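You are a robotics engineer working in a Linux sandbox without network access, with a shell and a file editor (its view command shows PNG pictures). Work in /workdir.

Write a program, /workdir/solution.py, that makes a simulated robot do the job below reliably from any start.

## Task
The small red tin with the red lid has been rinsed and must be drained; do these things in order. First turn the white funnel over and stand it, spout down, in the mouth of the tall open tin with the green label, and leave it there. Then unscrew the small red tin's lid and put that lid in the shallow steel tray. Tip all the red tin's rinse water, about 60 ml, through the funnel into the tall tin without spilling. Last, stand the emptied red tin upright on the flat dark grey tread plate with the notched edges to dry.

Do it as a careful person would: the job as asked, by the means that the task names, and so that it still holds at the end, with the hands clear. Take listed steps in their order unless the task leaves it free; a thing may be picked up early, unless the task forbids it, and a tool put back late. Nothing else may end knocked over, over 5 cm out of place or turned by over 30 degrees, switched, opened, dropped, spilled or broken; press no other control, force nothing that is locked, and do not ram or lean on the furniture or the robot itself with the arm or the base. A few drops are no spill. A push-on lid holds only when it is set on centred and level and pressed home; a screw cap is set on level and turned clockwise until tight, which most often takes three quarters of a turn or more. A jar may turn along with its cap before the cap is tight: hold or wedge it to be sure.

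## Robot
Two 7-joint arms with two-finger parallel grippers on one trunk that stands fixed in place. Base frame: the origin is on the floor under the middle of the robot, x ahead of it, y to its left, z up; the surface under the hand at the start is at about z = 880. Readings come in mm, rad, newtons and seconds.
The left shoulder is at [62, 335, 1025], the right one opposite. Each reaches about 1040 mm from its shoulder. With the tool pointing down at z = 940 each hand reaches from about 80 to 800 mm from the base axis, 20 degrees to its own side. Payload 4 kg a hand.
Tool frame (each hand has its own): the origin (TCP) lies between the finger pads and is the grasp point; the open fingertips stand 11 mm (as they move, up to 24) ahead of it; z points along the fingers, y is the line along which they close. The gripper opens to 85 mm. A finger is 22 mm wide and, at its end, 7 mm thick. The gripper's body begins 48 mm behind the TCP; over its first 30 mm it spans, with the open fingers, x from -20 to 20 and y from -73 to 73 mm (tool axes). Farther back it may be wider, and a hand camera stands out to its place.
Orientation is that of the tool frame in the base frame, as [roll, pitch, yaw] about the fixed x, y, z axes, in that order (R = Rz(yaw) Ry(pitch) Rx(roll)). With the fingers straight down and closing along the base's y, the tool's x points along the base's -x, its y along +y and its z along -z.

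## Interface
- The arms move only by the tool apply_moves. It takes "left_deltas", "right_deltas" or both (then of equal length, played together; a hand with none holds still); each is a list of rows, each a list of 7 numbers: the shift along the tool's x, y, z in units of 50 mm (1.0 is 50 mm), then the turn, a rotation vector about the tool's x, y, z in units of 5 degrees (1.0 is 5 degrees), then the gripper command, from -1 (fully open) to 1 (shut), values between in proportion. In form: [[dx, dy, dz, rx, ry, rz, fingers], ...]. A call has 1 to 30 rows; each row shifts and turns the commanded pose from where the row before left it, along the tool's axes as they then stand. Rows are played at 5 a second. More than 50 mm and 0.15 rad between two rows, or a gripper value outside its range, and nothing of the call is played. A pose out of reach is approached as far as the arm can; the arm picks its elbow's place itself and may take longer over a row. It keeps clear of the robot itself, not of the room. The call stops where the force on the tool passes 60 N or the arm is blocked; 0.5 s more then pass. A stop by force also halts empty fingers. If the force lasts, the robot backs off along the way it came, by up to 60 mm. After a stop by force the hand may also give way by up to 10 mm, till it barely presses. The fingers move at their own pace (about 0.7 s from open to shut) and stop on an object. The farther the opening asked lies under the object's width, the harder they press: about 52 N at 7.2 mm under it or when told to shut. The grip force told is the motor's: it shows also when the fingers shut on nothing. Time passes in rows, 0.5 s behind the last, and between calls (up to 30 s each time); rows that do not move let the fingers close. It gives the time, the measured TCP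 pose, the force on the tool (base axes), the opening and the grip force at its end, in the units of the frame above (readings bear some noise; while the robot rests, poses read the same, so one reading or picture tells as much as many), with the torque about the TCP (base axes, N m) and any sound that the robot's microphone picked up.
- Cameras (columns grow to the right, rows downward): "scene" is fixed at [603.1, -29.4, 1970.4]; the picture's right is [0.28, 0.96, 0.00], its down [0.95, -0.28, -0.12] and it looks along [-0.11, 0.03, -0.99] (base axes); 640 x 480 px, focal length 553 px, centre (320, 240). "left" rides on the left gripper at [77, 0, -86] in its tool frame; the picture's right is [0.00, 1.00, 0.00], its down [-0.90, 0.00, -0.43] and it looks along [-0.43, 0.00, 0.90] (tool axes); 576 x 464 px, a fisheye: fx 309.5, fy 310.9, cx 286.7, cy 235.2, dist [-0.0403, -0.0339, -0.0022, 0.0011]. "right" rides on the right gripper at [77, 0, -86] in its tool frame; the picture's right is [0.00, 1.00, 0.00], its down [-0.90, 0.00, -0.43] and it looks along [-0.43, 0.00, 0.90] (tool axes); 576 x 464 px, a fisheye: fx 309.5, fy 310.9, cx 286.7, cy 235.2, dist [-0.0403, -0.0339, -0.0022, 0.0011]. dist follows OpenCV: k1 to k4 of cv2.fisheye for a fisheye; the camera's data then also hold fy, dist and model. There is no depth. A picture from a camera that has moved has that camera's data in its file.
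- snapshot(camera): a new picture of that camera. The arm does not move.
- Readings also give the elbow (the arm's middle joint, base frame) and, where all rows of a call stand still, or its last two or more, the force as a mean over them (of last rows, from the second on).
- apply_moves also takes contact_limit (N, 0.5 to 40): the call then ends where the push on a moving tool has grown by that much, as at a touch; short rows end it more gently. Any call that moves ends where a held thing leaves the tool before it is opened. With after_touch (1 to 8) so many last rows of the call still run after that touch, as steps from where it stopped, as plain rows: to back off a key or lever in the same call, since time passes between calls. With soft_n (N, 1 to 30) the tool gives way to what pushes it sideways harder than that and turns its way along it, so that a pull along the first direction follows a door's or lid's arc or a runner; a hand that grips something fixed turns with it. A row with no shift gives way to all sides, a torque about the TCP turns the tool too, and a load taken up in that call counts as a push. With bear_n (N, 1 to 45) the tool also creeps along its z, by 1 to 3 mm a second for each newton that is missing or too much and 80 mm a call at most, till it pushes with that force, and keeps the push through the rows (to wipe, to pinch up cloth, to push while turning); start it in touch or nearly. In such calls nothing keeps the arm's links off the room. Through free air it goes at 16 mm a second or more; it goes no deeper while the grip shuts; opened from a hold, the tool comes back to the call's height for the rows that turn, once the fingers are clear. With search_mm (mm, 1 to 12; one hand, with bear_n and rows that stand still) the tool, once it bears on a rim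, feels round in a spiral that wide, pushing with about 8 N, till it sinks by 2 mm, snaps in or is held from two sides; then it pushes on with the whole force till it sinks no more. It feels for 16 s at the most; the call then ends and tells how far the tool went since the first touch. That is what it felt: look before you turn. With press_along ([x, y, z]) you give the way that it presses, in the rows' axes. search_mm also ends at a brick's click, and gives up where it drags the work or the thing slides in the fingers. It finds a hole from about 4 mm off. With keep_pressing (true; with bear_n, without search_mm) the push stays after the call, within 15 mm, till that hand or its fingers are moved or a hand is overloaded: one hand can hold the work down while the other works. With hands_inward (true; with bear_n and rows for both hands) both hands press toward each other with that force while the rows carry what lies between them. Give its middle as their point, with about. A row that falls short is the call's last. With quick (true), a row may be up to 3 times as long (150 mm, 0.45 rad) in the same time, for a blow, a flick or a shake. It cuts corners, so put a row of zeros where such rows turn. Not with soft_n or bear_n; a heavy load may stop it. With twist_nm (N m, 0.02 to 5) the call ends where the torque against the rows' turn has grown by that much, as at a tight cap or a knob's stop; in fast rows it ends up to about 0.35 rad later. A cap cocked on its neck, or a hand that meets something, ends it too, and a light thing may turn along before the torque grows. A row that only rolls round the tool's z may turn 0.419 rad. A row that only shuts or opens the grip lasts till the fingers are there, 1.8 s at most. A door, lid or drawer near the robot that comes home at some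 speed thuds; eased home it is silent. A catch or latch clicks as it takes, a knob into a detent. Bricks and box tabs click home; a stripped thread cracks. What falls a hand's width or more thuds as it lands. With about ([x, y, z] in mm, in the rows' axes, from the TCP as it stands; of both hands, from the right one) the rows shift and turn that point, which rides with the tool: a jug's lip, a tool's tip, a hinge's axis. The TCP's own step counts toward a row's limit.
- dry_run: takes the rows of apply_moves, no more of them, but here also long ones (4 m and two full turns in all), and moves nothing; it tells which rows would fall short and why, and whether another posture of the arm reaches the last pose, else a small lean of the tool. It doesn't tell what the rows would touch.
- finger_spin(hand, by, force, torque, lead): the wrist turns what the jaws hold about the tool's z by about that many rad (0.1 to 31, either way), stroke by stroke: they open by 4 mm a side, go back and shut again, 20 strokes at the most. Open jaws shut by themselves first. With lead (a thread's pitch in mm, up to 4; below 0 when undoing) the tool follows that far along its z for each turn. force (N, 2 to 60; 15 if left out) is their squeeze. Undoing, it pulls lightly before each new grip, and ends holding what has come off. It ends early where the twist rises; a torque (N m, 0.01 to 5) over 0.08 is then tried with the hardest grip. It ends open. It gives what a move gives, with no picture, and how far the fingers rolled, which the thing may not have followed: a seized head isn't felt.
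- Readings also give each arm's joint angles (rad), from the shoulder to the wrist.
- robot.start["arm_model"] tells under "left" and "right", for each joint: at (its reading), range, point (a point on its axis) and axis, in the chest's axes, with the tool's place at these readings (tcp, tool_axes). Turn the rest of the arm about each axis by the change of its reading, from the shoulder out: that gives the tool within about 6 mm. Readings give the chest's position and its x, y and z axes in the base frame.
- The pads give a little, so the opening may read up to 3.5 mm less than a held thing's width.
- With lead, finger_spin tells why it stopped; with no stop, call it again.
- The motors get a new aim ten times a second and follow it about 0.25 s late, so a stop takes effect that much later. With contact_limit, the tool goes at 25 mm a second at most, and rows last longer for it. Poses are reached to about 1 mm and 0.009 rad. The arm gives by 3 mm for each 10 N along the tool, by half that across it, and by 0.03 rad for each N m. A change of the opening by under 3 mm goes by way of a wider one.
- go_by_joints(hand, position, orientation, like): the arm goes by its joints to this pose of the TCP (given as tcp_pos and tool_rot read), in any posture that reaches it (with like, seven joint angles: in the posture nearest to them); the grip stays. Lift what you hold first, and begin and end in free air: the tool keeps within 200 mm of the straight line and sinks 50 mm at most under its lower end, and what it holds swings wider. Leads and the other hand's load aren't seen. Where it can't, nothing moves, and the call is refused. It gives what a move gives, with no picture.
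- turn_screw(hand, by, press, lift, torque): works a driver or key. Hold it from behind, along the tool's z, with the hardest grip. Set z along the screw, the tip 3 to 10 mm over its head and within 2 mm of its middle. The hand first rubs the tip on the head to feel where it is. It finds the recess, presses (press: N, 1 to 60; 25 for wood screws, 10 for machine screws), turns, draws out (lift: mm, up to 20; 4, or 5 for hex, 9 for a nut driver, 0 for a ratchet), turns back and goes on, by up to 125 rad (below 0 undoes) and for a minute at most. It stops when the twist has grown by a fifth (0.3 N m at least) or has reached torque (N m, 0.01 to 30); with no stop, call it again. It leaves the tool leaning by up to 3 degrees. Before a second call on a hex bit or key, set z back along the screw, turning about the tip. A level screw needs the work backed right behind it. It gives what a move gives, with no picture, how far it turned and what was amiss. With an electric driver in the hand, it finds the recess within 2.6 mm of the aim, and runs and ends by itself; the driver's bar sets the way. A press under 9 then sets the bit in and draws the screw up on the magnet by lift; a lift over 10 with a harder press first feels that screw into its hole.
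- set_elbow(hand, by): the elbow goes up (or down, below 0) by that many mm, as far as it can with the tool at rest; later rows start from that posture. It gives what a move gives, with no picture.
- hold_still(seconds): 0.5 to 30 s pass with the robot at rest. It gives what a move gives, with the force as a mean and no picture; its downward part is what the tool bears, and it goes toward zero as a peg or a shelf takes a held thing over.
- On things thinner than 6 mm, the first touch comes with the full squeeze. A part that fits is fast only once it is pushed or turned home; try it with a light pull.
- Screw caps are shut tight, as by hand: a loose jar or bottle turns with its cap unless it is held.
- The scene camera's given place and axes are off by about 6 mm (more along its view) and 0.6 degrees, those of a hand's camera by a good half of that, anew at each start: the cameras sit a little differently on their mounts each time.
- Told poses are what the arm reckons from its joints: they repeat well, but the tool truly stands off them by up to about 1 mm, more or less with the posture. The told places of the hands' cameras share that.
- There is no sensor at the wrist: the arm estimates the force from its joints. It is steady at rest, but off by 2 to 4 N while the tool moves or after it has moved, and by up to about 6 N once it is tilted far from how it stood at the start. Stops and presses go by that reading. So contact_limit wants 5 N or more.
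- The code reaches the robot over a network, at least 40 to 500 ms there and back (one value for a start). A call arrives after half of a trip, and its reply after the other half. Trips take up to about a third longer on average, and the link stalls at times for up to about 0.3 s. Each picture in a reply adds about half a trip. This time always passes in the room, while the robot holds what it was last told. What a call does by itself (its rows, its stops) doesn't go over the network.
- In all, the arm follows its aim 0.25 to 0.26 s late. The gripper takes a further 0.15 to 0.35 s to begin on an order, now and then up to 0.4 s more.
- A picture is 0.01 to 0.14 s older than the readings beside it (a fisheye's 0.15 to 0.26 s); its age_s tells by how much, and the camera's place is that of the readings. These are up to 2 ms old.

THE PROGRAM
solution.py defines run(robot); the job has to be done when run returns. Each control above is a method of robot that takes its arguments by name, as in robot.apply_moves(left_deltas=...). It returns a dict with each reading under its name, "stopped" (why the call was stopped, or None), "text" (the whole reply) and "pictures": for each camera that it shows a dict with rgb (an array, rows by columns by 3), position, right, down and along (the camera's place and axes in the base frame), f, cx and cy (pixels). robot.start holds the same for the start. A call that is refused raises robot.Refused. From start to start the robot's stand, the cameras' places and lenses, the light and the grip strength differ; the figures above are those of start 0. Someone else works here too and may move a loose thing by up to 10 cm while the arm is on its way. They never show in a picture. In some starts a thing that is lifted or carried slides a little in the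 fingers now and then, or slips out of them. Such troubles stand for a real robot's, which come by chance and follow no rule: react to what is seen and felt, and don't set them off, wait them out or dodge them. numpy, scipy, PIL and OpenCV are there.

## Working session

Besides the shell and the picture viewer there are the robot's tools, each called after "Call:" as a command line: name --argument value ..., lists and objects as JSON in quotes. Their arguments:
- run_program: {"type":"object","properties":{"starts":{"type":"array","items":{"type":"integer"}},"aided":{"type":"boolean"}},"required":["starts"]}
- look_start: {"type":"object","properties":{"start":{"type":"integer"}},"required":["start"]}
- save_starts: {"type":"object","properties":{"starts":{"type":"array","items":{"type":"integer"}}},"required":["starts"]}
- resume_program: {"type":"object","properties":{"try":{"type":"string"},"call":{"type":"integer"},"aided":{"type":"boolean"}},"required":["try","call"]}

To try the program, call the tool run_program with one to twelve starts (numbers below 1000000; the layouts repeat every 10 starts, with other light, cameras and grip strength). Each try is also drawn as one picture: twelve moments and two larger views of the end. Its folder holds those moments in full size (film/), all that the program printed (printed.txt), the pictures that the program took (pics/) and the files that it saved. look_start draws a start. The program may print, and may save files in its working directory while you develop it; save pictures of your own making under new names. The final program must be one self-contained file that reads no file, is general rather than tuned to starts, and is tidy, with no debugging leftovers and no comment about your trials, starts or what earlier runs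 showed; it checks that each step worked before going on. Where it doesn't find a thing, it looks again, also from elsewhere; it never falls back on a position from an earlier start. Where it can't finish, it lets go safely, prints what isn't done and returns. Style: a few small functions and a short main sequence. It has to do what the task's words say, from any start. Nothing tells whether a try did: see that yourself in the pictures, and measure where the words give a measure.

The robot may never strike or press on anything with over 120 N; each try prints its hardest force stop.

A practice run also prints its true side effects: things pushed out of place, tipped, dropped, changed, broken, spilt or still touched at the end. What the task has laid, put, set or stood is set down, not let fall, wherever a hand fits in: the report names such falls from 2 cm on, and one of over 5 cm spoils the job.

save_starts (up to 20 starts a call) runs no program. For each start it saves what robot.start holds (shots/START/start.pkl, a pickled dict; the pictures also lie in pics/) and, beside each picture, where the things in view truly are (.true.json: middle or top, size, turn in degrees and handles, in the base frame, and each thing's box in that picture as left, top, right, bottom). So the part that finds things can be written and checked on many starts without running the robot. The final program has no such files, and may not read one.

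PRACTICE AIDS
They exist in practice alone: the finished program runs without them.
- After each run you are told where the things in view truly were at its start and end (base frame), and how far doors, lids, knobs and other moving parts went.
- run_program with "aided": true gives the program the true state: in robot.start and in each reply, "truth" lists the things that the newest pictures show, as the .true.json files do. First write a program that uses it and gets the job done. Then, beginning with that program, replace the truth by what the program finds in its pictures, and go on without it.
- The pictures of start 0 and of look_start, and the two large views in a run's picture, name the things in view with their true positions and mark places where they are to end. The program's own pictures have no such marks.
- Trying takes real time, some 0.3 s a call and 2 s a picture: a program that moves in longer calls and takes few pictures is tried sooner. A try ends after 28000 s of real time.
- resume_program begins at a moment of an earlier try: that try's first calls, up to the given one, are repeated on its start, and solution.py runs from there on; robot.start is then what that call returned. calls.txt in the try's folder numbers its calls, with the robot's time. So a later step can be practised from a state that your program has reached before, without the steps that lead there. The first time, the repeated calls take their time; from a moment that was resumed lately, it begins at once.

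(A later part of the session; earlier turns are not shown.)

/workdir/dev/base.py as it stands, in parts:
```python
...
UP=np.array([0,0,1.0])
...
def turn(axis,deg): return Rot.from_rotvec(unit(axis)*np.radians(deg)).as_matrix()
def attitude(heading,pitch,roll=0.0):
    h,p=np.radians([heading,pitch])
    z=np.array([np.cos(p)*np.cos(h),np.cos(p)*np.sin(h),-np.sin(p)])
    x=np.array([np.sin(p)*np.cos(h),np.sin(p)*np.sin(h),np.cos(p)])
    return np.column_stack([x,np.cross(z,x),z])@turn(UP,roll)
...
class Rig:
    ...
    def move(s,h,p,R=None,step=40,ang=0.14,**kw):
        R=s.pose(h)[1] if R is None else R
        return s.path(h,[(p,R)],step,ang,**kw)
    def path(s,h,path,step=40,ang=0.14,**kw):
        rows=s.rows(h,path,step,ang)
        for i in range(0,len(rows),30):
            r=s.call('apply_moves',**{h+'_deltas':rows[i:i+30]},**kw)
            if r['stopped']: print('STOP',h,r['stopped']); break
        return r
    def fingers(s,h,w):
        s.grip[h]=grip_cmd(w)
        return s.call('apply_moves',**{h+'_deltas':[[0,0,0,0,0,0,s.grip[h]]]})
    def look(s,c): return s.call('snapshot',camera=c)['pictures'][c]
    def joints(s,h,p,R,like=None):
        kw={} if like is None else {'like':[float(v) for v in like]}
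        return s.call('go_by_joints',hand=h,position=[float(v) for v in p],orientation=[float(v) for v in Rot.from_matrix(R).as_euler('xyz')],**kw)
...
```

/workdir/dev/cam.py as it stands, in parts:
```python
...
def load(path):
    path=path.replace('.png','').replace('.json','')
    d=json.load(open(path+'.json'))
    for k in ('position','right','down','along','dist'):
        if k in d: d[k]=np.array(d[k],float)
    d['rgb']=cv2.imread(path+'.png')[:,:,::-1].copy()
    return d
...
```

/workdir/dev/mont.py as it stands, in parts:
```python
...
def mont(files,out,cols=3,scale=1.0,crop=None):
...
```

View /tmp/m.png

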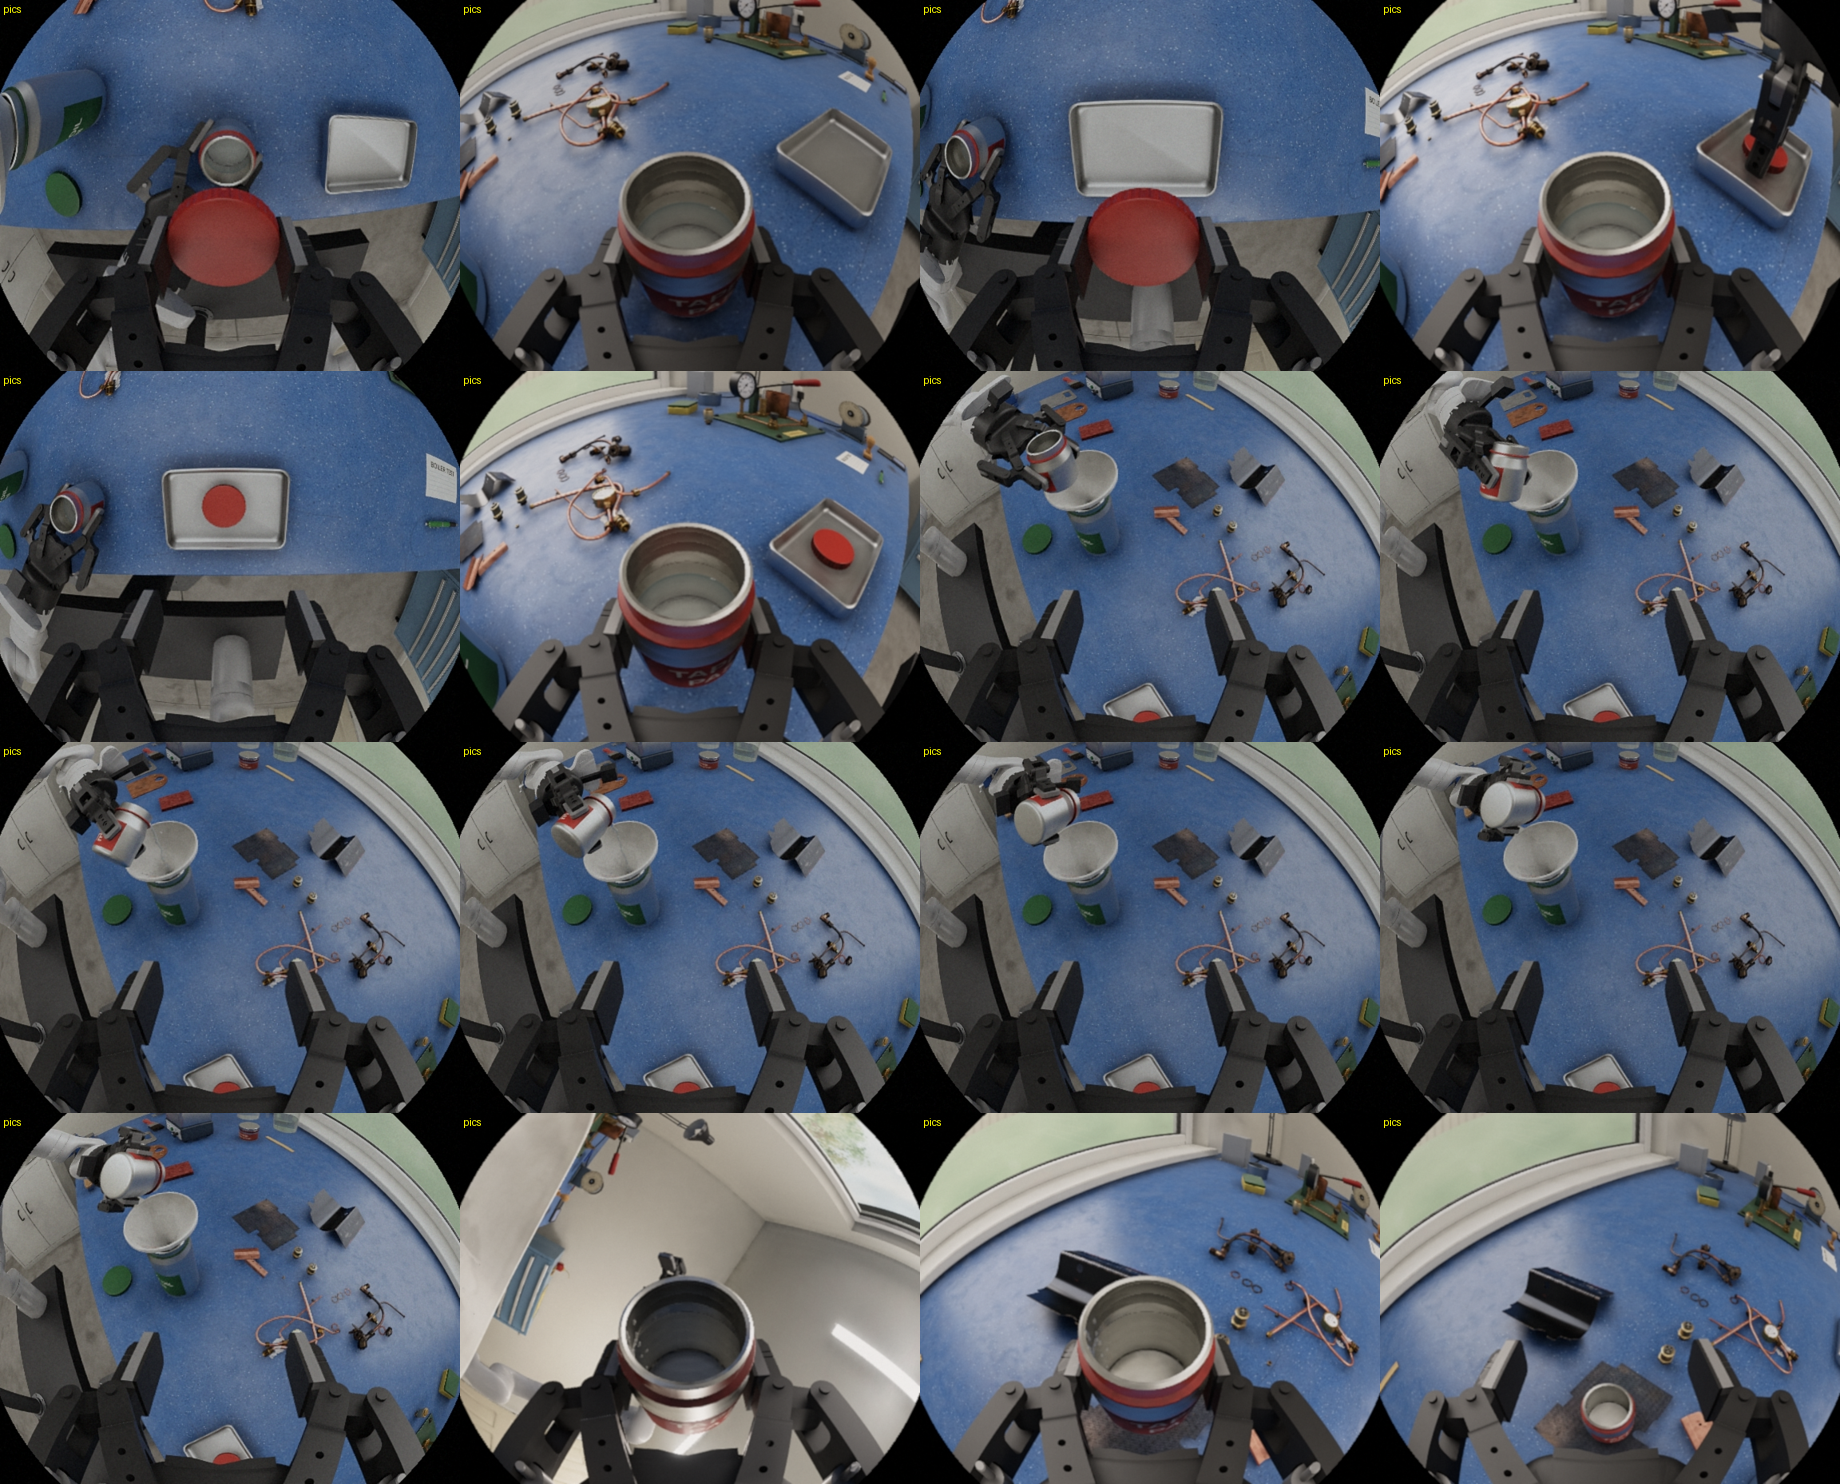

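```bash
cd /workdir/dev; cat > e6.py <<'EOF'
import pickle, warnings
warnings.simplefilter('ignore')
KEEP={'funnel':'funnel','steam oil tin':'tall','tapping paste tin':'red','tread plate':'plate','steel parts tray':'tray'}
class Log(Rig):
    def __init__(s,robot):
        super().__init__(robot); s.tr={}; s.recs=[]; s.n=0; s.ev=[]; s.upd(robot.start,'start')
    def upd(s,r,name):
        for t in r.get('truth',[]):
            k=KEEP.get(t['name']) or ('lid' if t['name']=='lid' and t['size'][0]<60 else None)
            if k: s.tr[k]=t
        s.ev.append((s.n,name,s.now['t'],{k:(t['centre'],t['yaw'],t['tilt']) for k,t in s.tr.items()},{k:v for k,v in s.now.items() if k.startswith(('left_','right_'))},r.get('stopped'),{k:v for k,v in r.items() if 'sound' in k}))
    def call(s,name,**kw):
        r=super().call(name,**kw); s.n+=1; s.upd(r,name); return r
    def shot(s,c,tag):
        p=dict(s.look(c)); p['png']=cv2.imencode('.png',p.pop('rgb')[:,:,::-1])[1]
        s.recs.append(dict(tag=tag,cam=c,pic=p,truth=dict(s.tr),now={k:v for k,v in s.now.items() if k.startswith(('left_','right_'))}))
    def at(s,k): return np.array(s.tr[k]['centre'],float)*[1,1,0]
def job(g):
    Z=lambda z:np.array([0,0,z],float)
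    def fun():
        y=np.radians(g.tr['funnel']['yaw']); return g.at('funnel')-10*np.array([np.cos(y),np.sin(y),0])
    g.joints('left',fun()+Z(1130),attitude(-90,90),[0.03,0.4,-0.2,1.58,0.09,1.17,1.31])
    g.fingers('left',50); g.shot('left','f_hover')
    for k in range(3):
        f=fun(); g.move('left',f+Z(1050)); g.shot('left','f_mid')
        if np.linalg.norm(f-fun())>4: continue
        g.move('left',f+Z(983),step=20,contact_limit=10); g.shot('left','f_low')
        if np.linalg.norm(f-fun())<4: break
        g.move('left',f+Z(1050))
    g.fingers('left',0)
    g.move('left',f+Z(1010),step=10); g.move('left',f+Z(1180)); g.shot('left','f_lifted')
    if g.now['left_opening']<8: return 'funnel lost at lift'
    g.joints('right',[400,-200,1230],attitude(70,0),[-0.36,0.44,-0.64,1.83,1.6,-1.18,-0.91])
    g.move('left',[540,130,1230],attitude(-90,0)); g.shot('left','f_offer')
    if g.now['left_opening']<8: return 'funnel lost at offer'
    M=np.array([540,27,1230.]); n=np.array([0,1.,0]); o=np.array([-1.,0,0]); a=np.radians(24)
    z=n*np.cos(a)-o*np.sin(a); rim=M+o*55; R=attitude(66,0)
    g.fingers('right',45)
    g.move('right',rim-90*z,R); g.shot('right','f_pre'); g.shot('scene','f_pre')
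    g.move('right',rim-2*z,R,step=15); g.shot('right','f_in')
    g.fingers('right',0); g.fingers('left',50)
    g.move('left',[540,230,1230]); g.shot('right','f_taken')
    g.move('left',[540,290,1280],attitude(-90,20))
    Q=turn(UP,20)@turn([1,0,0],-90)
    def pose(Mw): return Mw+Q@(rim-2*z-M),Q@R
    for k in range(3):
        T=g.at('tall'); g.move('right',*pose(T+Z(1190))); g.shot('left','f_over'); g.shot('right','f_over')
        if np.linalg.norm(T-g.at('tall'))<4: break
    if g.now['right_opening']<2: return 'funnel lost over tin'
    g.move('right',*pose(T+Z(1100)),step=20,contact_limit=8)
    g.move('right',*pose(T+Z(1084)),step=5,contact_limit=8)
    g.fingers('right',22)
    p,R=g.pose('right'); g.move('right',p-80*R[:,2],step=15); g.shot('left','f_seated'); g.shot('right','f_seated'); g.shot('scene','f_seated')
    g.move('right',[450,-200,1250]); g.grip['right']=-1
    c=g.at('red')
    g.joints('right',c+Z(1200),attitude(-85,90),[0.64,0.43,0.28,1.6,-0.13,1.13,-1.9])
    g.move('right',c+Z(1080)); g.shot('right','r_hover'); c=g.at('red')
    g.move('right',c+[0,-190,1200],attitude(0,90)); g.shot('right','tray_high')
    R=attitude(-40,22); f=attitude(-40,0)[:,2]
    g.joints('left',c+Z(1200)-16*f,R,[1.03,0.4,0.19,2.0,-0.05,-0.5,-0.13])
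    g.fingers('left',85)
    for k in range(3):
        c=g.at('red'); p=c+Z(910)-6*f
        g.move('left',p+Z(90)-10*f); g.shot('left','r_above')
        if np.linalg.norm(c-g.at('red'))>4: continue
        g.move('left',p-10*f,step=20,contact_limit=10); g.shot('left','r_low')
        if np.linalg.norm(c-g.at('red'))<4: break
        g.move('left',p+Z(90)-10*f)
    g.move('left',p,step=10); g.fingers('left',0); g.shot('left','r_held')
    g.move('right',c+Z(1100),attitude(-85,90)); g.fingers('right',66); g.shot('right','r_over')
    c=c+Z(963); g.move('right',c,step=20); g.shot('right','r_lid')
    for k in range(7):
        g.move('right',c,attitude(-85,90)); g.fingers('right',0); c[2]+=1
        g.move('right',c,attitude(-5,90),ang=0.1)
        if k>=3:
            r=g.move('right',c+[0,0,10],step=2,contact_limit=8)
            if not r['stopped']: break
            g.move('right',c)
        g.fingers('right',66)
    g.move('right',c+[0,0,110],step=20); g.shot('right','lid_off'); g.shot('left','r_open')
    if g.now['right_opening']<40: return 'lid lost at lift'
    for k in range(3):
        t=g.at('tray'); g.move('right',t+Z(1050),attitude(0,90)); g.shot('right','tray_over')
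        if np.linalg.norm(t-g.at('tray'))<4: break
    if g.now['right_opening']<40: return 'lid lost over tray'
    g.move('right',t+Z(920),step=30); g.move('right',t+Z(895),step=3,contact_limit=6)
    g.fingers('right',64); g.move('right',t+Z(1100)); g.shot('right','lid_in')
    g.move('right',[560,-180,1250],attitude(75,40)); g.shot('right','f_watch')
    p,R=g.pose('left'); base=R.T@(g.at('red')+Z(g.tr['red']['centre'][2]-34)-p); axis=R.T@UP
    g.move('left',p+[0,0,30],step=10); g.shot('left','r_lift')
    if g.now['left_opening']<40: return 'tin lost at lift'
    g.move('left',p+[0,0,230],step=20)
    h=-60; f=attitude(h,0)[:,2]; l=np.cross(UP,f); R0=attitude(h,22)
    lip=base+68*axis+24*R0.T@l
    def pose(t):
        Q=turn(f,-t)@R0; z=1082+np.interp(t,[0,50],[90,55])
        return g.at('tall')+Z(z)-8*l-Q@lip,Q
    g.path('left',[pose(0)],step=20,ang=0.07); g.shot('right','p_0'); g.shot('left','p_0')
    if g.now['left_opening']<40: return 'tin lost over funnel'
    g.path('left',[pose(t) for t in range(5,50,5)]); g.shot('left','p_45')
    g.path('left',[pose(t) for t in range(50,92,2)]); g.shot('left','p_90')
    g.path('left',[pose(t) for t in range(92,126,3)]); g.call('hold_still',seconds=3); g.shot('left','p_125')
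    g.path('left',[pose(t) for t in range(120,-1,-5)])
    g.move('right',g.at('plate')+[-170,-230,1180],attitude(60,45)); g.shot('right','plate_watch')
    R1=attitude(-45,22)
    for k in range(3):
        P=g.at('plate'); q=P+Z(885)-R1@base
        g.path('left',[(q+[0,0,240],R1),(q+[0,0,80],R1)] if k==0 else [(q+[0,0,80],R1)]); g.shot('left','plate_over'); g.shot('right','plate_over'); g.shot('scene','plate_over')
        if np.linalg.norm(P-g.at('plate'))<4: break
    if g.now['left_opening']<40: return 'tin lost over plate'
    g.move('left',q+[0,0,12],step=20); g.move('left',q-[0,0,8],step=2,contact_limit=6)
    g.fingers('left',85); g.move('left',q+[0,0,150]-20*R1[:,2],step=20); g.shot('left','end'); g.shot('right','end')
    return 'done'
def run(robot):
    g=Log(robot)
    try:
        res=job(g)
        if res!='done':
            g.call('hold_still',seconds=2); g.shot('scene','lost'); g.shot('left','lost'); g.shot('right','lost')
    except robot.Refused as e: res='refused '+str(e)
    pickle.dump((g.recs,g.ev,res),open('log.pkl','wb'))
    print('\n'*3,res)
EOF
sed -i "s/if r\['stopped'\]: print('STOP',h,r\['stopped'\]); break/if r['stopped']: break/" base.py
cat base.py e6.py > ../solution.py
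```

```text
(no output)
```

Call:
run_program --starts '[1,2,3,4,5,6]' --aided true

```text
start 1: the program ran to its end; ended at 209 s after 109 calls; force stops 0; side effects: none; picture: runs/007_start1/film.png
truly, at the start (base frame, mm): funnel middle [450.0, 240.0, 942.0], turned -90.0 degrees; steam oil tin middle [500.0, 50.0, 959.0], turned -90.0 degrees; tapping paste tin middle [420.0, -130.0, 914.0], turned -90.0 degrees; tread plate middle [751.0, 93.0, 883.0], turned -90.0 degrees; lid middle [420.0, -130.0, 946.0], turned -90.0 degrees; lid middle [370.0, 130.0, 885.0], turned -90.0 degrees; steel parts tray middle [400.0, -320.0, 891.0], turned -90.0 degrees
truly, at the end (base frame, mm): funnel middle [496.0, 59.0, 1019.0], turned 109.0 degrees; steam oil tin middle [500.0, 50.0, 959.0], turned -90.0 degrees; tapping paste tin middle [743.0, 102.0, 918.0], turned -90.0 degrees; tread plate middle [751.0, 93.0, 883.0], turned -90.0 degrees; valve adjuster middle [756.0, -20.0, 909.0], turned to 0.0 degrees (shut -180.0, open 180.0); copper trough middle [656.0, 36.0, 885.0], turned -90.0 degrees; safety valve middle [756.0, -20.0, 894.0], turned -90.0 degrees; copper channel middle [657.0, -3.0, 884.0], turned -90.0 degrees; valve adjuster middle [758.0, -70.0, 909.0], turned to -0.0 degrees (shut -180.0, open 180.0); safety valve middle [758.0, -70.0, 894.0], turned -90.0 degrees; bent black panel middle [947.0, 22.0, 903.0], turned -90.0 degrees; union nut on the gauge pipe middle [583.0, -156.0, 886.0], turned -89.0 degrees; pressure gauge middle [652.0, -167.0, 890.0], turned -89.0 degrees; thick copper pipe middle [644.0, -145.0, 887.0], turned -90.0 degrees; union nut on the bent pipe middle [625.0, -214.0, 885.0], turned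 -90.0 degrees; thin copper pipe middle [670.0, -151.0, 882.0], turned -90.0 degrees
truly, parts that move: valve adjuster turns from -180 (shut) to 180 (open) degrees: 0 at the start, 0 to 0 on the way, 0 at the end; valve spindle slides from 0 (shut) to 2 (open) mm: -0 at the start, -0 to -0 on the way, -0 at the end; valve adjuster turns from -180 (shut) to 180 (open) degrees: 0 at the start, 0 to 0 on the way, 0 at the end; valve adjuster turns from -180 (shut) to 180 (open) degrees: -0 at the start, -0 to -0 on the way, -0 at the end



 done

start 2: the program ran to its end; ended at 238 s after 111 calls; force stops 0; side effects: none; picture: runs/007_start2/film.png
truly, at the start (base frame, mm): funnel middle [500.0, 190.0, 942.0], turned -90.0 degrees; steam oil tin middle [550.0, 0.0, 959.0], turned -90.0 degrees; tapping paste tin middle [470.0, -180.0, 914.0], turned -90.0 degrees; tread plate middle [801.0, 43.0, 883.0], turned -90.0 degrees; lid middle [470.0, -180.0, 946.0], turned -90.0 degrees; lid middle [420.0, 80.0, 885.0], turned -90.0 degrees; steel parts tray middle [450.0, -370.0, 891.0], turned -90.0 degrees
truly, at the end (base frame, mm): funnel middle [545.0, 8.0, 1019.0], turned 112.0 degrees; steam oil tin middle [550.0, 0.0, 959.0], turned -90.0 degrees; tapping paste tin middle [801.0, 43.0, 918.0], turned -91.0 degrees; tread plate middle [801.0, 43.0, 883.0], turned -90.0 degrees; valve adjuster middle [806.0, -70.0, 909.0], turned to 0.0 degrees (shut -180.0, open 180.0); copper trough middle [706.0, -14.0, 885.0], turned -90.0 degrees; safety valve middle [806.0, -70.0, 894.0], turned -90.0 degrees; copper channel middle [707.0, -53.0, 884.0], turned -90.0 degrees; valve adjuster middle [808.0, -120.0, 909.0], turned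 to -0.0 degrees (shut -180.0, open 180.0); safety valve middle [808.0, -120.0, 894.0], turned -90.0 degrees; bent black panel middle [997.0, -28.0, 903.0], turned -90.0 degrees; union nut on the gauge pipe middle [633.0, -206.0, 886.0], turned -89.0 degrees; pressure gauge middle [702.0, -217.0, 890.0], turned -89.0 degrees; thick copper pipe middle [694.0, -195.0, 887.0], turned -90.0 degrees; union nut on the bent pipe middle [675.0, -264.0, 885.0], turned -90.0 degrees; thin copper pipe middle [720.0, -201.0, 882.0], turned -90.0 degrees
truly, parts that move: valve adjuster turns from -180 (shut) to 180 (open) degrees: 0 at the start, 0 to 0 on the way, -0 at the end; valve spindle slides from 0 (shut) to 2 (open) mm: -0 at the start, -0 to -0 on the way, -0 at the end; timer dial turns from 0 (shut) to 120 (open) degrees: 0 at the start, 0 to 0 on the way, 0 at the end; valve adjuster turns from -180 (shut) to 180 (open) degrees: 0 at the start, 0 to 0 on the way, 0 at the end; valve adjuster turns from -180 (shut) to 180 (open) degrees: -0 at the start, -0 to -0 on the way, -0 at the end



 done

start 3: the program ran to its end; ended at 197 s after 109 calls; force stops 0; side effects: none; picture: runs/007_start3/film.png
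truly, at the start (base frame, mm): funnel middle [500.0, 240.0, 942.0], turned -90.0 degrees; steam oil tin middle [550.0, 50.0, 959.0], turned -90.0 degrees; tapping paste tin middle [470.0, -130.0, 914.0], turned -90.0 degrees; tread plate middle [801.0, 93.0, 883.0], turned -90.0 degrees; lid middle [470.0, -130.0, 946.0], turned -90.0 degrees; lid middle [420.0, 130.0, 885.0], turned -90.0 degrees; steel parts tray middle [450.0, -320.0, 891.0], turned -90.0 degrees
truly, at the end (base frame, mm): funnel middle [544.0, 59.0, 1019.0], turned 111.0 degrees; steam oil tin middle [550.0, 50.0, 959.0], turned -90.0 degrees; tapping paste tin middle [800.0, 95.0, 918.0], turned -90.0 degrees; tread plate middle [801.0, 93.0, 883.0], turned -90.0 degrees; valve adjuster middle [806.0, -20.0, 909.0], turned to 0.0 degrees (shut -180.0, open 180.0); copper trough middle [706.0, 36.0, 885.0], turned -90.0 degrees; safety valve middle [806.0, -20.0, 894.0], turned -90.0 degrees; copper channel middle [707.0, -3.0, 884.0], turned -90.0 degrees; valve adjuster middle [808.0, -70.0, 909.0], turned to -0.0 degrees (shut -180.0, open 180.0); safety valve middle [808.0, -70.0, 894.0], turned -90.0 degrees; bent black panel middle [997.0, 22.0, 903.0], turned -90.0 degrees; union nut on the gauge pipe middle [633.0, -156.0, 886.0], turned -89.0 degrees; pressure gauge middle [702.0, -167.0, 890.0], turned -89.0 degrees; thick copper pipe middle [694.0, -145.0, 887.0], turned -90.0 degrees; union nut on the bent pipe middle [675.0, -214.0, 885.0], turned -90.0 degrees; thin copper pipe middle [720.0, -151.0, 882.0], turned -90.0 degrees
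truly, parts that move: valve adjuster turns from -180 (shut) to 180 (open) degrees: 0 at the start, 0 to 0 on the way, -0 at the end; valve spindle slides from 0 (shut) to 2 (open) mm: -0 at the start, -0 to -0 on the way, -0 at the end; valve adjuster turns from -180 (shut) to 180 (open) degrees: 0 at the start, 0 to 0 on the way, 0 at the end; valve adjuster turns from -180 (shut) to 180 (open) degrees: -0 at the start, -0 to -0 on the way, -0 at the end



 done

start 4: the program ran to its end; ended at 213 s after 109 calls; force stops 0; side effects: none; picture: runs/007_start4/film.png
truly, at the start (base frame, mm): funnel middle [450.0, 240.0, 942.0], turned -90.0 degrees; steam oil tin middle [500.0, 50.0, 959.0], turned -90.0 degrees; tapping paste tin middle [420.0, -130.0, 914.0], turned -90.0 degrees; tread plate middle [751.0, 93.0, 883.0], turned -90.0 degrees; lid middle [420.0, -130.0, 946.0], turned -90.0 degrees; lid middle [370.0, 130.0, 885.0], turned -90.0 degrees; steel parts tray middle [400.0, -320.0, 891.0], turned -90.0 degrees
truly, at the end (base frame, mm): funnel middle [494.0, 58.0, 1019.0], turned 111.0 degrees; steam oil tin middle [500.0, 50.0, 959.0], turned -90.0 degrees; tapping paste tin middle [751.0, 93.0, 918.0], turned -91.0 degrees; tread plate middle [751.0, 93.0, 883.0], turned -90.0 degrees; valve adjuster middle [756.0, -20.0, 909.0], turned to 0.0 degrees (shut -180.0, open 180.0); copper trough middle [656.0, 36.0, 885.0], turned -90.0 degrees; safety valve middle [756.0, -20.0, 894.0], turned -90.0 degrees; copper channel middle [657.0, -3.0, 884.0], turned -90.0 degrees; valve adjuster middle [758.0, -70.0, 909.0], turned to -0.0 degrees (shut -180.0, open 180.0); safety valve middle [758.0, -70.0, 894.0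], turned -90.0 degrees; bent black panel middle [947.0, 22.0, 903.0], turned -90.0 degrees; union nut on the gauge pipe middle [583.0, -156.0, 886.0], turned -89.0 degrees; pressure gauge middle [652.0, -167.0, 890.0], turned -89.0 degrees; thick copper pipe middle [644.0, -145.0, 887.0], turned -90.0 degrees; union nut on the bent pipe middle [625.0, -214.0, 885.0], turned -90.0 degrees; thin copper pipe middle [670.0, -151.0, 882.0], turned -90.0 degrees
truly, parts that move: valve adjuster turns from -180 (shut) to 180 (open) degrees: 0 at the start, 0 to 0 on the way, -0 at the end; valve spindle slides from 0 (shut) to 2 (open) mm: -0 at the start, -0 to -0 on the way, -0 at the end; valve adjuster turns from -180 (shut) to 180 (open) degrees: 0 at the start, 0 to 0 on the way, 0 at the end; valve adjuster turns from -180 (shut) to 180 (open) degrees: -0 at the start, -0 to -0 on the way, -0 at the end; valve lever turns from 0 (shut) to 60 (open) degrees: -0 at the start, -0 to -0 on the way, -0 at the end



 done

start 5: the program ran to its end; ended at 216 s after 109 calls; force stops 0; side effects: steam oil tipped; spilled 60 ml or g; steam oil was pushed out of place; something was spilt; picture: runs/007_start5/film.png
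truly, at the start (base frame, mm): funnel middle [500.0, 190.0, 942.0], turned -90.0 degrees; steam oil tin middle [550.0, 0.0, 959.0], turned -90.0 degrees; tapping paste tin middle [470.0, -180.0, 914.0], turned -90.0 degrees; tread plate middle [801.0, 43.0, 883.0], turned -90.0 degrees; lid middle [470.0, -180.0, 946.0], turned -90.0 degrees; lid middle [420.0, 80.0, 885.0], turned -90.0 degrees; steel parts tray middle [450.0, -370.0, 891.0], turned -90.0 degrees
truly, at the end (base frame, mm): funnel middle [659.0, 162.0, 906.0], turned 123.0 degrees; steam oil tin middle [618.0, 83.0, 919.0], turned -35.0 degrees; tapping paste tin middle [805.0, 41.0, 918.0], turned -94.0 degrees; tread plate middle [801.0, 43.0, 883.0], turned -90.0 degrees; valve adjuster middle [806.0, -70.0, 909.0], turned to 0.0 degrees (shut -180.0, open 180.0); copper trough middle [706.0, -14.0, 885.0], turned -90.0 degrees; safety valve middle [806.0, -70.0, 894.0], turned -90.0 degrees; copper channel middle [707.0, -53.0, 884.0], turned -90.0 degrees; valve adjuster middle [808.0, -120.0, 909.0], turned to -0.0 degrees (shut -180.0, open 180.0); safety valve middle [808.0, -120.0, 894.0], turned -90.0 degrees; bent black panel middle [997.0, -28.0, 903.0], turned -90.0 degrees; union nut on the gauge pipe middle [633.0, -206.0, 886.0], turned -89.0 degrees; pressure gauge middle [702.0, -217.0, 890.0], turned -89.0 degrees; thick copper pipe middle [694.0, -195.0, 887.0], turned -90.0 degrees; union nut on the bent pipe middle [675.0, -264.0, 885.0], turned -90.0 degrees; thin copper pipe middle [720.0, -201.0, 882.0], turned -90.0 degrees
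truly, parts that move: valve adjuster turns from -180 (shut) to 180 (open) degrees: 0 at the start, 0 to 0 on the way, -0 at the end; valve spindle slides from 0 (shut) to 2 (open) mm: -0 at the start, -0 to -0 on the way, -0 at the end; valve adjuster turns from -180 (shut) to 180 (open) degrees: 0 at the start, 0 to 0 on the way, 0 at the end; valve adjuster turns from -180 (shut) to 180 (open) degrees: -0 at the start, -0 to -0 on the way, -0 at the end



 done

start 6: the program ran to its end; ended at 207 s after 109 calls; force stops 0; side effects: none; picture: runs/007_start6/film.png
truly, at the start (base frame, mm): funnel middle [500.0, 240.0, 942.0], turned -90.0 degrees; steam oil tin middle [550.0, 50.0, 959.0], turned -90.0 degrees; tapping paste tin middle [470.0, -130.0, 914.0], turned -90.0 degrees; tread plate middle [801.0, 93.0, 883.0], turned -90.0 degrees; lid middle [470.0, -130.0, 946.0], turned -90.0 degrees; lid middle [420.0, 130.0, 885.0], turned -90.0 degrees; steel parts tray middle [450.0, -320.0, 891.0], turned -90.0 degrees
truly, at the end (base frame, mm): funnel middle [544.0, 59.0, 1019.0], turned 109.0 degrees; steam oil tin middle [550.0, 50.0, 959.0], turned -90.0 degrees; tapping paste tin middle [799.0, 96.0, 918.0], turned -90.0 degrees; tread plate middle [801.0, 93.0, 883.0], turned -90.0 degrees; valve adjuster middle [806.0, -20.0, 909.0], turned to 0.0 degrees (shut -180.0, open 180.0); copper trough middle [706.0, 36.0, 885.0], turned -90.0 degrees; safety valve middle [806.0, -20.0, 894.0], turned -90.0 degrees; copper channel middle [707.0, -3.0, 884.0], turned -90.0 degrees; valve adjuster middle [808.0, -70.0, 909.0], turned to -0.0 degrees (shut -180.0, open 180.0); safety valve middle [808.0, -70.0, 894.0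], turned -90.0 degrees; bent black panel middle [997.0, 22.0, 903.0], turned -90.0 degrees; union nut on the gauge pipe middle [633.0, -156.0, 886.0], turned -89.0 degrees; pressure gauge middle [702.0, -167.0, 890.0], turned -89.0 degrees; thick copper pipe middle [694.0, -145.0, 887.0], turned -90.0 degrees; union nut on the bent pipe middle [675.0, -214.0, 885.0], turned -90.0 degrees; thin copper pipe middle [720.0, -151.0, 882.0], turned -90.0 degrees
truly, parts that move: valve adjuster turns from -180 (shut) to 180 (open) degrees: 0 at the start, 0 to 0 on the way, -0 at the end; valve spindle slides from 0 (shut) to 2 (open) mm: -0 at the start, -0 to -0 on the way, -0 at the end; valve adjuster turns from -180 (shut) to 180 (open) degrees: 0 at the start, 0 to 0 on the way, 0 at the end; valve adjuster turns from -180 (shut) to 180 (open) degrees: -0 at the start, -0 to -0 on the way, -0 at the end



 done
```

```bash
cd /workdir/dev; cat > ev.py <<'EOF'
import pickle,sys,numpy as np
from scipy.spatial.transform import Rotation as Rot
def show(d,full=False):
    recs,ev,res=pickle.load(open(d+'/log.pkl','rb'))
    print('==',d,res)
    prev=None
    for n,name,t,tr,now,stop,snd in ev:
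        rel={}
        for h in('left','right'):
            R=Rot.from_euler('xyz',now[h+'_tool_rot']).as_matrix(); p=np.array(now[h+'_tcp_pos'])
            for k in tr: rel[h,k]=R.T@(np.array(tr[k][0])-p)
        if prev:
            for k in tr:
                if k not in prev[0]: continue
                dw=np.linalg.norm(np.subtract(tr[k][0],prev[0][k][0]))
                held=[h for h in('left','right') if now[h+'_grasp_force']>20 and np.linalg.norm(prev[1][h,k])<90]
                dh=min([np.linalg.norm(rel[h,k]-prev[1][h,k]) for h in held] or [dw])
                if dh>3 and dw>2 and not(k=='lid' and not held): print(n,name,t,k,prev[0][k],'->',tr[k],'held',held,'d %.0f'%dh,[rel[h,k].round() for h in held],now['left_opening'],now['right_opening'])
        if stop or snd: print(n,name,t,'STOP',(stop or '')[:90],snd)
        if full and full[0]<=n<=full[1]: print('   ',n,name,t,now['left_tcp_pos'],now['right_tcp_pos'],now['right_tool_rot'],now['right_joint angles'])
        prev=(tr,rel)
if __name__=='__main__':
    for d in sys.argv[1:]: show(d)
EOF
python3 ev.py ../runs/007_start* | grep -v "changed by as much" | cut -c1-220
```

```text
== ../runs/007_start1 done
31 apply_moves 57.3 funnel ([499.0, 60.0, 1020.0], 109.0, 180) -> ([496.0, 59.0, 1019.0], 109.0, 180) held [] d 3 [] 50.0 21.8
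106 apply_moves 205.8 red ([746.0, 97.0, 920.0], -90.0, 8) -> ([743.0, 102.0, 918.0], -90.0, 1) held [] d 6 [] 85.1 64.4
== ../runs/007_start2 done
4 apply_moves 8.6 funnel ([500.0, 190.0, 942.0], -90.0, 0) -> ([543.0, 211.0, 942.0], -91.0, 0) held [] d 48 [] 50.3 85.3
5 snapshot 8.6 funnel ([543.0, 211.0, 942.0], -91.0, 0) -> ([559.0, 219.0, 942.0], -91.0, 0) held [] d 18 [] 50.3 85.3
== ../runs/007_start3 done
== ../runs/007_start4 done
== ../runs/007_start5 done
84 apply_moves 172.5 red ([471.0, -180.0, 914.0], -87.0, 0) -> ([473.0, -183.0, 914.0], -91.0, 0) held ['left'] d 30 [array([-21.,   0.,  19.])] 53.2 64.4
87 apply_moves 178.4 funnel ([544.0, 9.0, 1019.0], 111.0, 177) -> ([604.0, 79.0, 1008.0], 112.0, 153) held [] d 93 [] 53.2 64.4
87 apply_moves 178.4 tall ([550.0, 0.0, 959.0], -90.0, 0) -> ([582.0, 39.0, 964.0], -84.0, 35) held [] d 51 [] 53.2 64.4
88 snapshot 178.4 funnel ([604.0, 79.0, 1008.0], 112.0, 153) -> ([660.0, 163.0, 910.0], 117.0, 115) held [] d 141 [] 53.2 64.4
88 snapshot 178.4 tall ([582.0, 39.0, 964.0], -84.0, 35) -> ([614.0, 86.0, 920.0], -36.0, 90) held [] d 72 [] 53.2 64.4
89 snapshot 178.4 funnel ([660.0, 163.0, 910.0], 117.0, 115) -> ([665.0, 156.0, 909.0], 124.0, 112) held [] d 9 [] 53.2 64.4
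90 apply_moves 182.6 funnel ([665.0, 156.0, 909.0], 124.0, 112) -> ([659.0, 160.0, 906.0], 123.0, 111) held [] d 8 [] 53.2 64.4
90 apply_moves 182.6 tall ([615.0, 85.0, 919.0], -36.0, 90) -> ([618.0, 83.0, 919.0], -36.0, 90) held [] d 4 [] 53.2 64.4
== ../runs/007_start6 done
97 apply_moves 190.9 red ([528.0, 39.0, 1176.0], -30.0, 125) -> ([519.0, 38.0, 1136.0], -105.0, 3) held ['left'] d 4 [array([ 1.,  1., -1.])] 53.5 64.5
```

```bash
cd /workdir/dev; python3 - <<'EOF'
import pickle,numpy as np
recs,ev,res=pickle.load(open('../runs/007_start5/log.pkl','rb'))
for n,name,t,tr,now,stop,snd in ev[80:90]:
    print(n,name,t,tr['red'],now['left_tcp_pos'],now['left_tool_rot'],now['left_opening'],now['left_grasp_force'],now['left_ft_force'],(stop or '')[:100])
for s in (1,6):
  recs,ev,res=pickle.load(open(f'../runs/007_start{s}/log.pkl','rb'))
  for n,name,t,tr,now,stop,snd in ev[83:107]:
    if name!='snapshot':print(s,n,t,tr['red'],now['left_tcp_pos'],now['left_opening'],now['left_grasp_force'],(stop or '')[:30])
EOF
cat > lg.py <<'EOF'
import pickle,cv2,numpy as np,glob
def recs(d):
    R=pickle.load(open(d+'/log.pkl','rb'))[0]
    for r in R: r['pic']['rgb']=cv2.imdecode(r['pic'].pop('png'),1)[:,:,::-1].copy(); r['run']=d.split('/')[-1]
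    return R
def pick(pattern,*tags):
    return [r for d in sorted(glob.glob('/workdir/runs/'+pattern)) for r in recs(d) if r['tag']+':'+r['cam'] in tags]
EOF
python3 -c "
from lg import *; from mont import mont
a=pick('007_start5','r_open:left','r_lift:left','p_0:left','p_0:right')+pick('007_start1','r_open:left','r_lift:left','p_0:left','plate_over:left')
mont([r['pic']['rgb'] for r in a],'/tmp/m.png',4,0.7)"
```

```text
80 apply_moves 166.9 ([471.0, -180.0, 914.0], -87.0, 0) [465.7, -176.3, 910.0] [3.138, -1.189, -0.693] 54.0 47.0 [1.8, -1.5, 0.6] 
81 snapshot 166.9 ([471.0, -180.0, 914.0], -87.0, 0) [465.7, -176.3, 910.0] [3.138, -1.189, -0.693] 54.0 47.0 [1.8, -1.5, 0.6] 
82 apply_moves 170.6 ([471.0, -180.0, 914.0], -87.0, 0) [465.7, -176.3, 910.0] [3.136, -1.189, -0.693] 54.0 46.8 [1.9, -1.1, 1.0] 
83 snapshot 170.6 ([471.0, -180.0, 914.0], -87.0, 0) [465.7, -176.3, 910.0] [3.136, -1.189, -0.693] 54.0 46.8 [1.9, -1.1, 1.0] 
84 apply_moves 172.5 ([473.0, -183.0, 914.0], -91.0, 0) [465.7, -176.5, 940.2] [3.136, -1.189, -0.693] 53.2 23.5 [2.2, -1.5, 1.3] 
85 snapshot 172.5 ([473.0, -182.0, 914.0], -90.0, 0) [465.7, -176.5, 940.2] [3.136, -1.189, -0.693] 53.2 23.5 [2.2, -1.5, 1.3] 
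86 apply_moves 175.8 ([473.0, -182.0, 1114.0], -90.0, 0) [465.3, -175.5, 1140.2] [3.134, -1.188, -0.691] 53.2 47.4 [2.1, -0.5, 1.0] 
87 apply_moves 178.4 ([524.0, -19.0, 1107.0], -110.0, 1) [518.5, -11.0, 1133.5] [-3.138, -1.189, -1.049] 53.2 48.1 [0.4, -3.1, -0.9] 
88 snapshot 178.4 ([524.0, -19.0, 1107.0], -110.0, 1) [518.5, -11.0, 1133.5] [-3.138, -1.189, -1.049] 53.2 48.1 [0.4, -3.1, -0.9] 
89 snapshot 178.4 ([524.0, -19.0, 1107.0], -110.0, 1) [518.5, -11.0, 1133.5] [-3.138, -1.189, -1.049] 53.2 48.1 [0.4, -3.1, -0.9] 
1 84 164.4 ([421.0, -130.0, 944.0], -87.0, 0) [416.0, -126.6, 939.6] 54.0 43.7 
1 86 167.5 ([420.0, -130.0, 1144.0], -87.0, 0) [415.4, -126.9, 1139.6] 54.0 43.6 
1 87 171.4 ([471.0, 35.0, 1137.0], -106.0, 0) [467.8, 39.8, 1132.2] 54.0 43.7 
1 90 174.7 ([458.0, 26.0, 1135.0], -97.0, 45) [451.5, 28.6, 1131.5] 54.0 44.0 
1 92 180.0 ([464.0, 30.0, 1161.0], -63.0, 90) [456.3, 31.2, 1161.0] 53.6 42.3 
1 94 183.6 ([482.0, 41.0, 1176.0], -31.0, 125) [475.6, 43.1, 1179.3] 53.6 40.9 
1 95 187.3 ([482.0, 41.0, 1176.0], -31.0, 125) [475.6, 42.9, 1179.1] 53.6 40.8 
1 97 193.4 ([470.0, 36.0, 1139.0], -106.0, 5) [468.4, 38.1, 1132.9] 53.6 40.5 
1 98 194.9 ([470.0, 37.0, 1139.0], -105.0, 5) [468.2, 38.3, 1132.8] 53.6 40.9 
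1 100 198.4 ([747.0, 98.0, 1001.0], -90.0, 9) [746.5, 96.8, 995.1] 53.6 40.3 
1 104 201.1 ([746.0, 97.0, 931.0], -90.0, 9) [745.6, 96.7, 925.8] 53.6 40.4 
1 105 204.2 ([746.0, 97.0, 920.0], -90.0, 8) [746.4, 95.9, 914.6] 53.6 40.4 stopped in row 10 (left hand):
1 106 205.8 ([743.0, 102.0, 918.0], -90.0, 1) [745.9, 96.0, 914.1] 85.1 0.1 
6 84 162.7 ([468.0, -129.0, 944.0], -86.0, 0) [464.8, -126.2, 940.9] 53.5 49.6 
6 86 165.9 ([467.0, -127.0, 1142.0], -85.0, 1) [464.3, -125.3, 1140.6] 53.5 49.7 
6 87 168.8 ([522.0, 35.0, 1136.0], -105.0, 1) [520.6, 37.6, 1134.4] 53.5 49.1 
6 90 172.2 ([505.0, 26.0, 1133.0], -95.0, 45) [502.8, 28.2, 1131.5] 53.5 49.3 
6 92 177.5 ([512.0, 30.0, 1161.0], -59.0, 90) [509.3, 31.3, 1160.7] 53.5 48.1 
6 94 181.0 ([529.0, 39.0, 1176.0], -30.0, 125) [525.9, 41.2, 1177.6] 53.5 47.9 
6 95 184.7 ([528.0, 39.0, 1176.0], -30.0, 125) [525.8, 41.1, 1177.7] 53.5 47.5 
6 97 190.9 ([519.0, 38.0, 1136.0], -105.0, 3) [519.6, 38.0, 1134.6] 53.5 47.2 
6 98 192.4 ([520.0, 38.0, 1137.0], -105.0, 3) [519.8, 38.2, 1135.1] 53.5 47.5 
6 100 195.9 ([798.0, 96.0, 998.0], -90.0, 3) [797.9, 96.6, 996.6] 53.5 47.0 
6 104 198.7 ([798.0, 96.0, 927.0], -90.0, 3) [798.4, 96.5, 925.8] 53.5 46.8 
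6 105 201.4 ([798.0, 96.0, 918.0], -90.0, 3) [798.7, 96.7, 917.0] 53.5 47.0 stopped in row 10 (left hand):
6 106 203.0 ([799.0, 96.0, 918.0], -90.0, 1) [798.6, 96.7, 916.9] 85.3 0.1 
```

View /tmp/m.png

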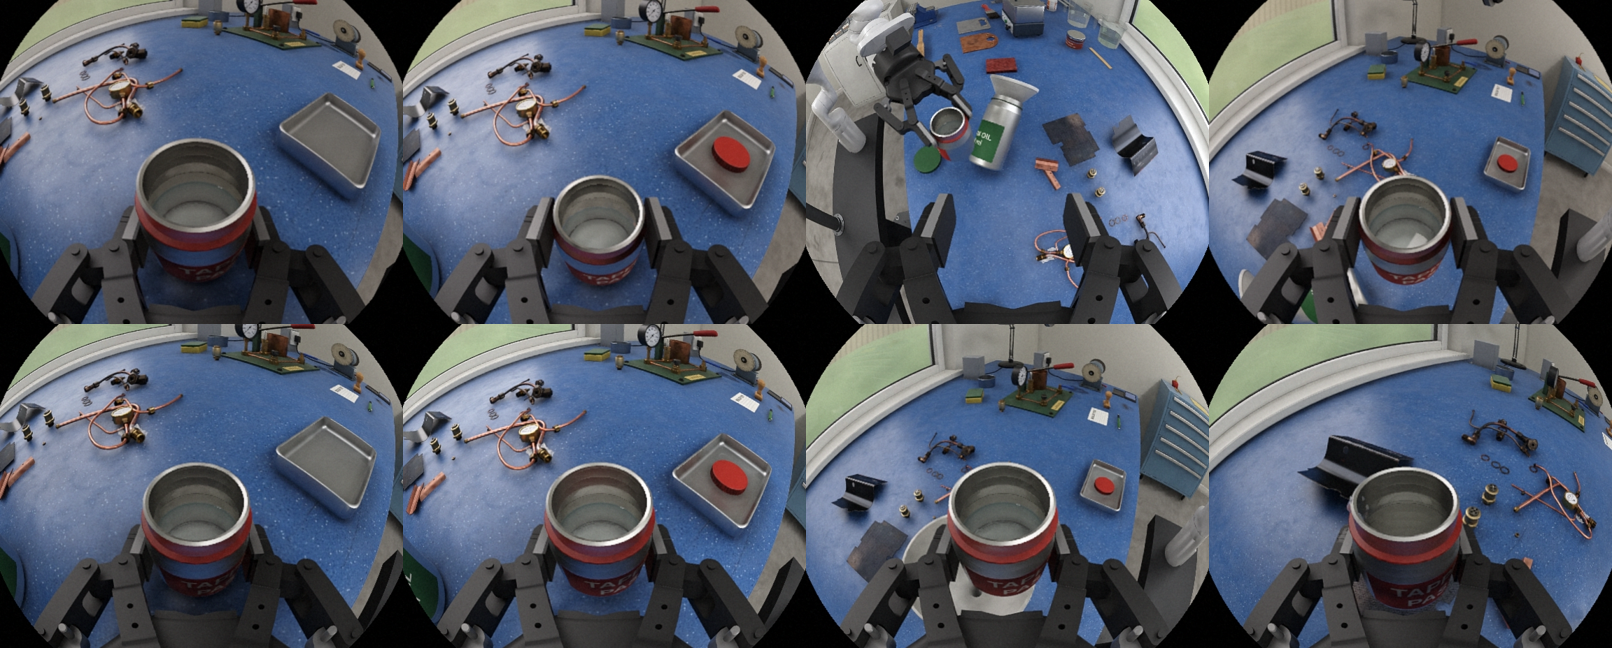

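```bash
cd /workdir/runs; ls -ld --time-style=full-iso 007*/log.pkl 007*/solution.py | awk '{print $7,$9}' | cut -c1-8,19-
```

```text
16:37:27 007_start1/log.pkl
16:28:42 007_start1/solution.py
16:37:41 007_start2/log.pkl
16:27:46 007_start2/solution.py
16:36:40 007_start3/log.pkl
16:27:47 007_start3/solution.py
16:37:04 007_start4/log.pkl
16:27:47 007_start4/solution.py
16:37:25 007_start5/log.pkl
16:27:47 007_start5/solution.py
16:37:35 007_start6/log.pkl
16:28:44 007_start6/solution.py
```

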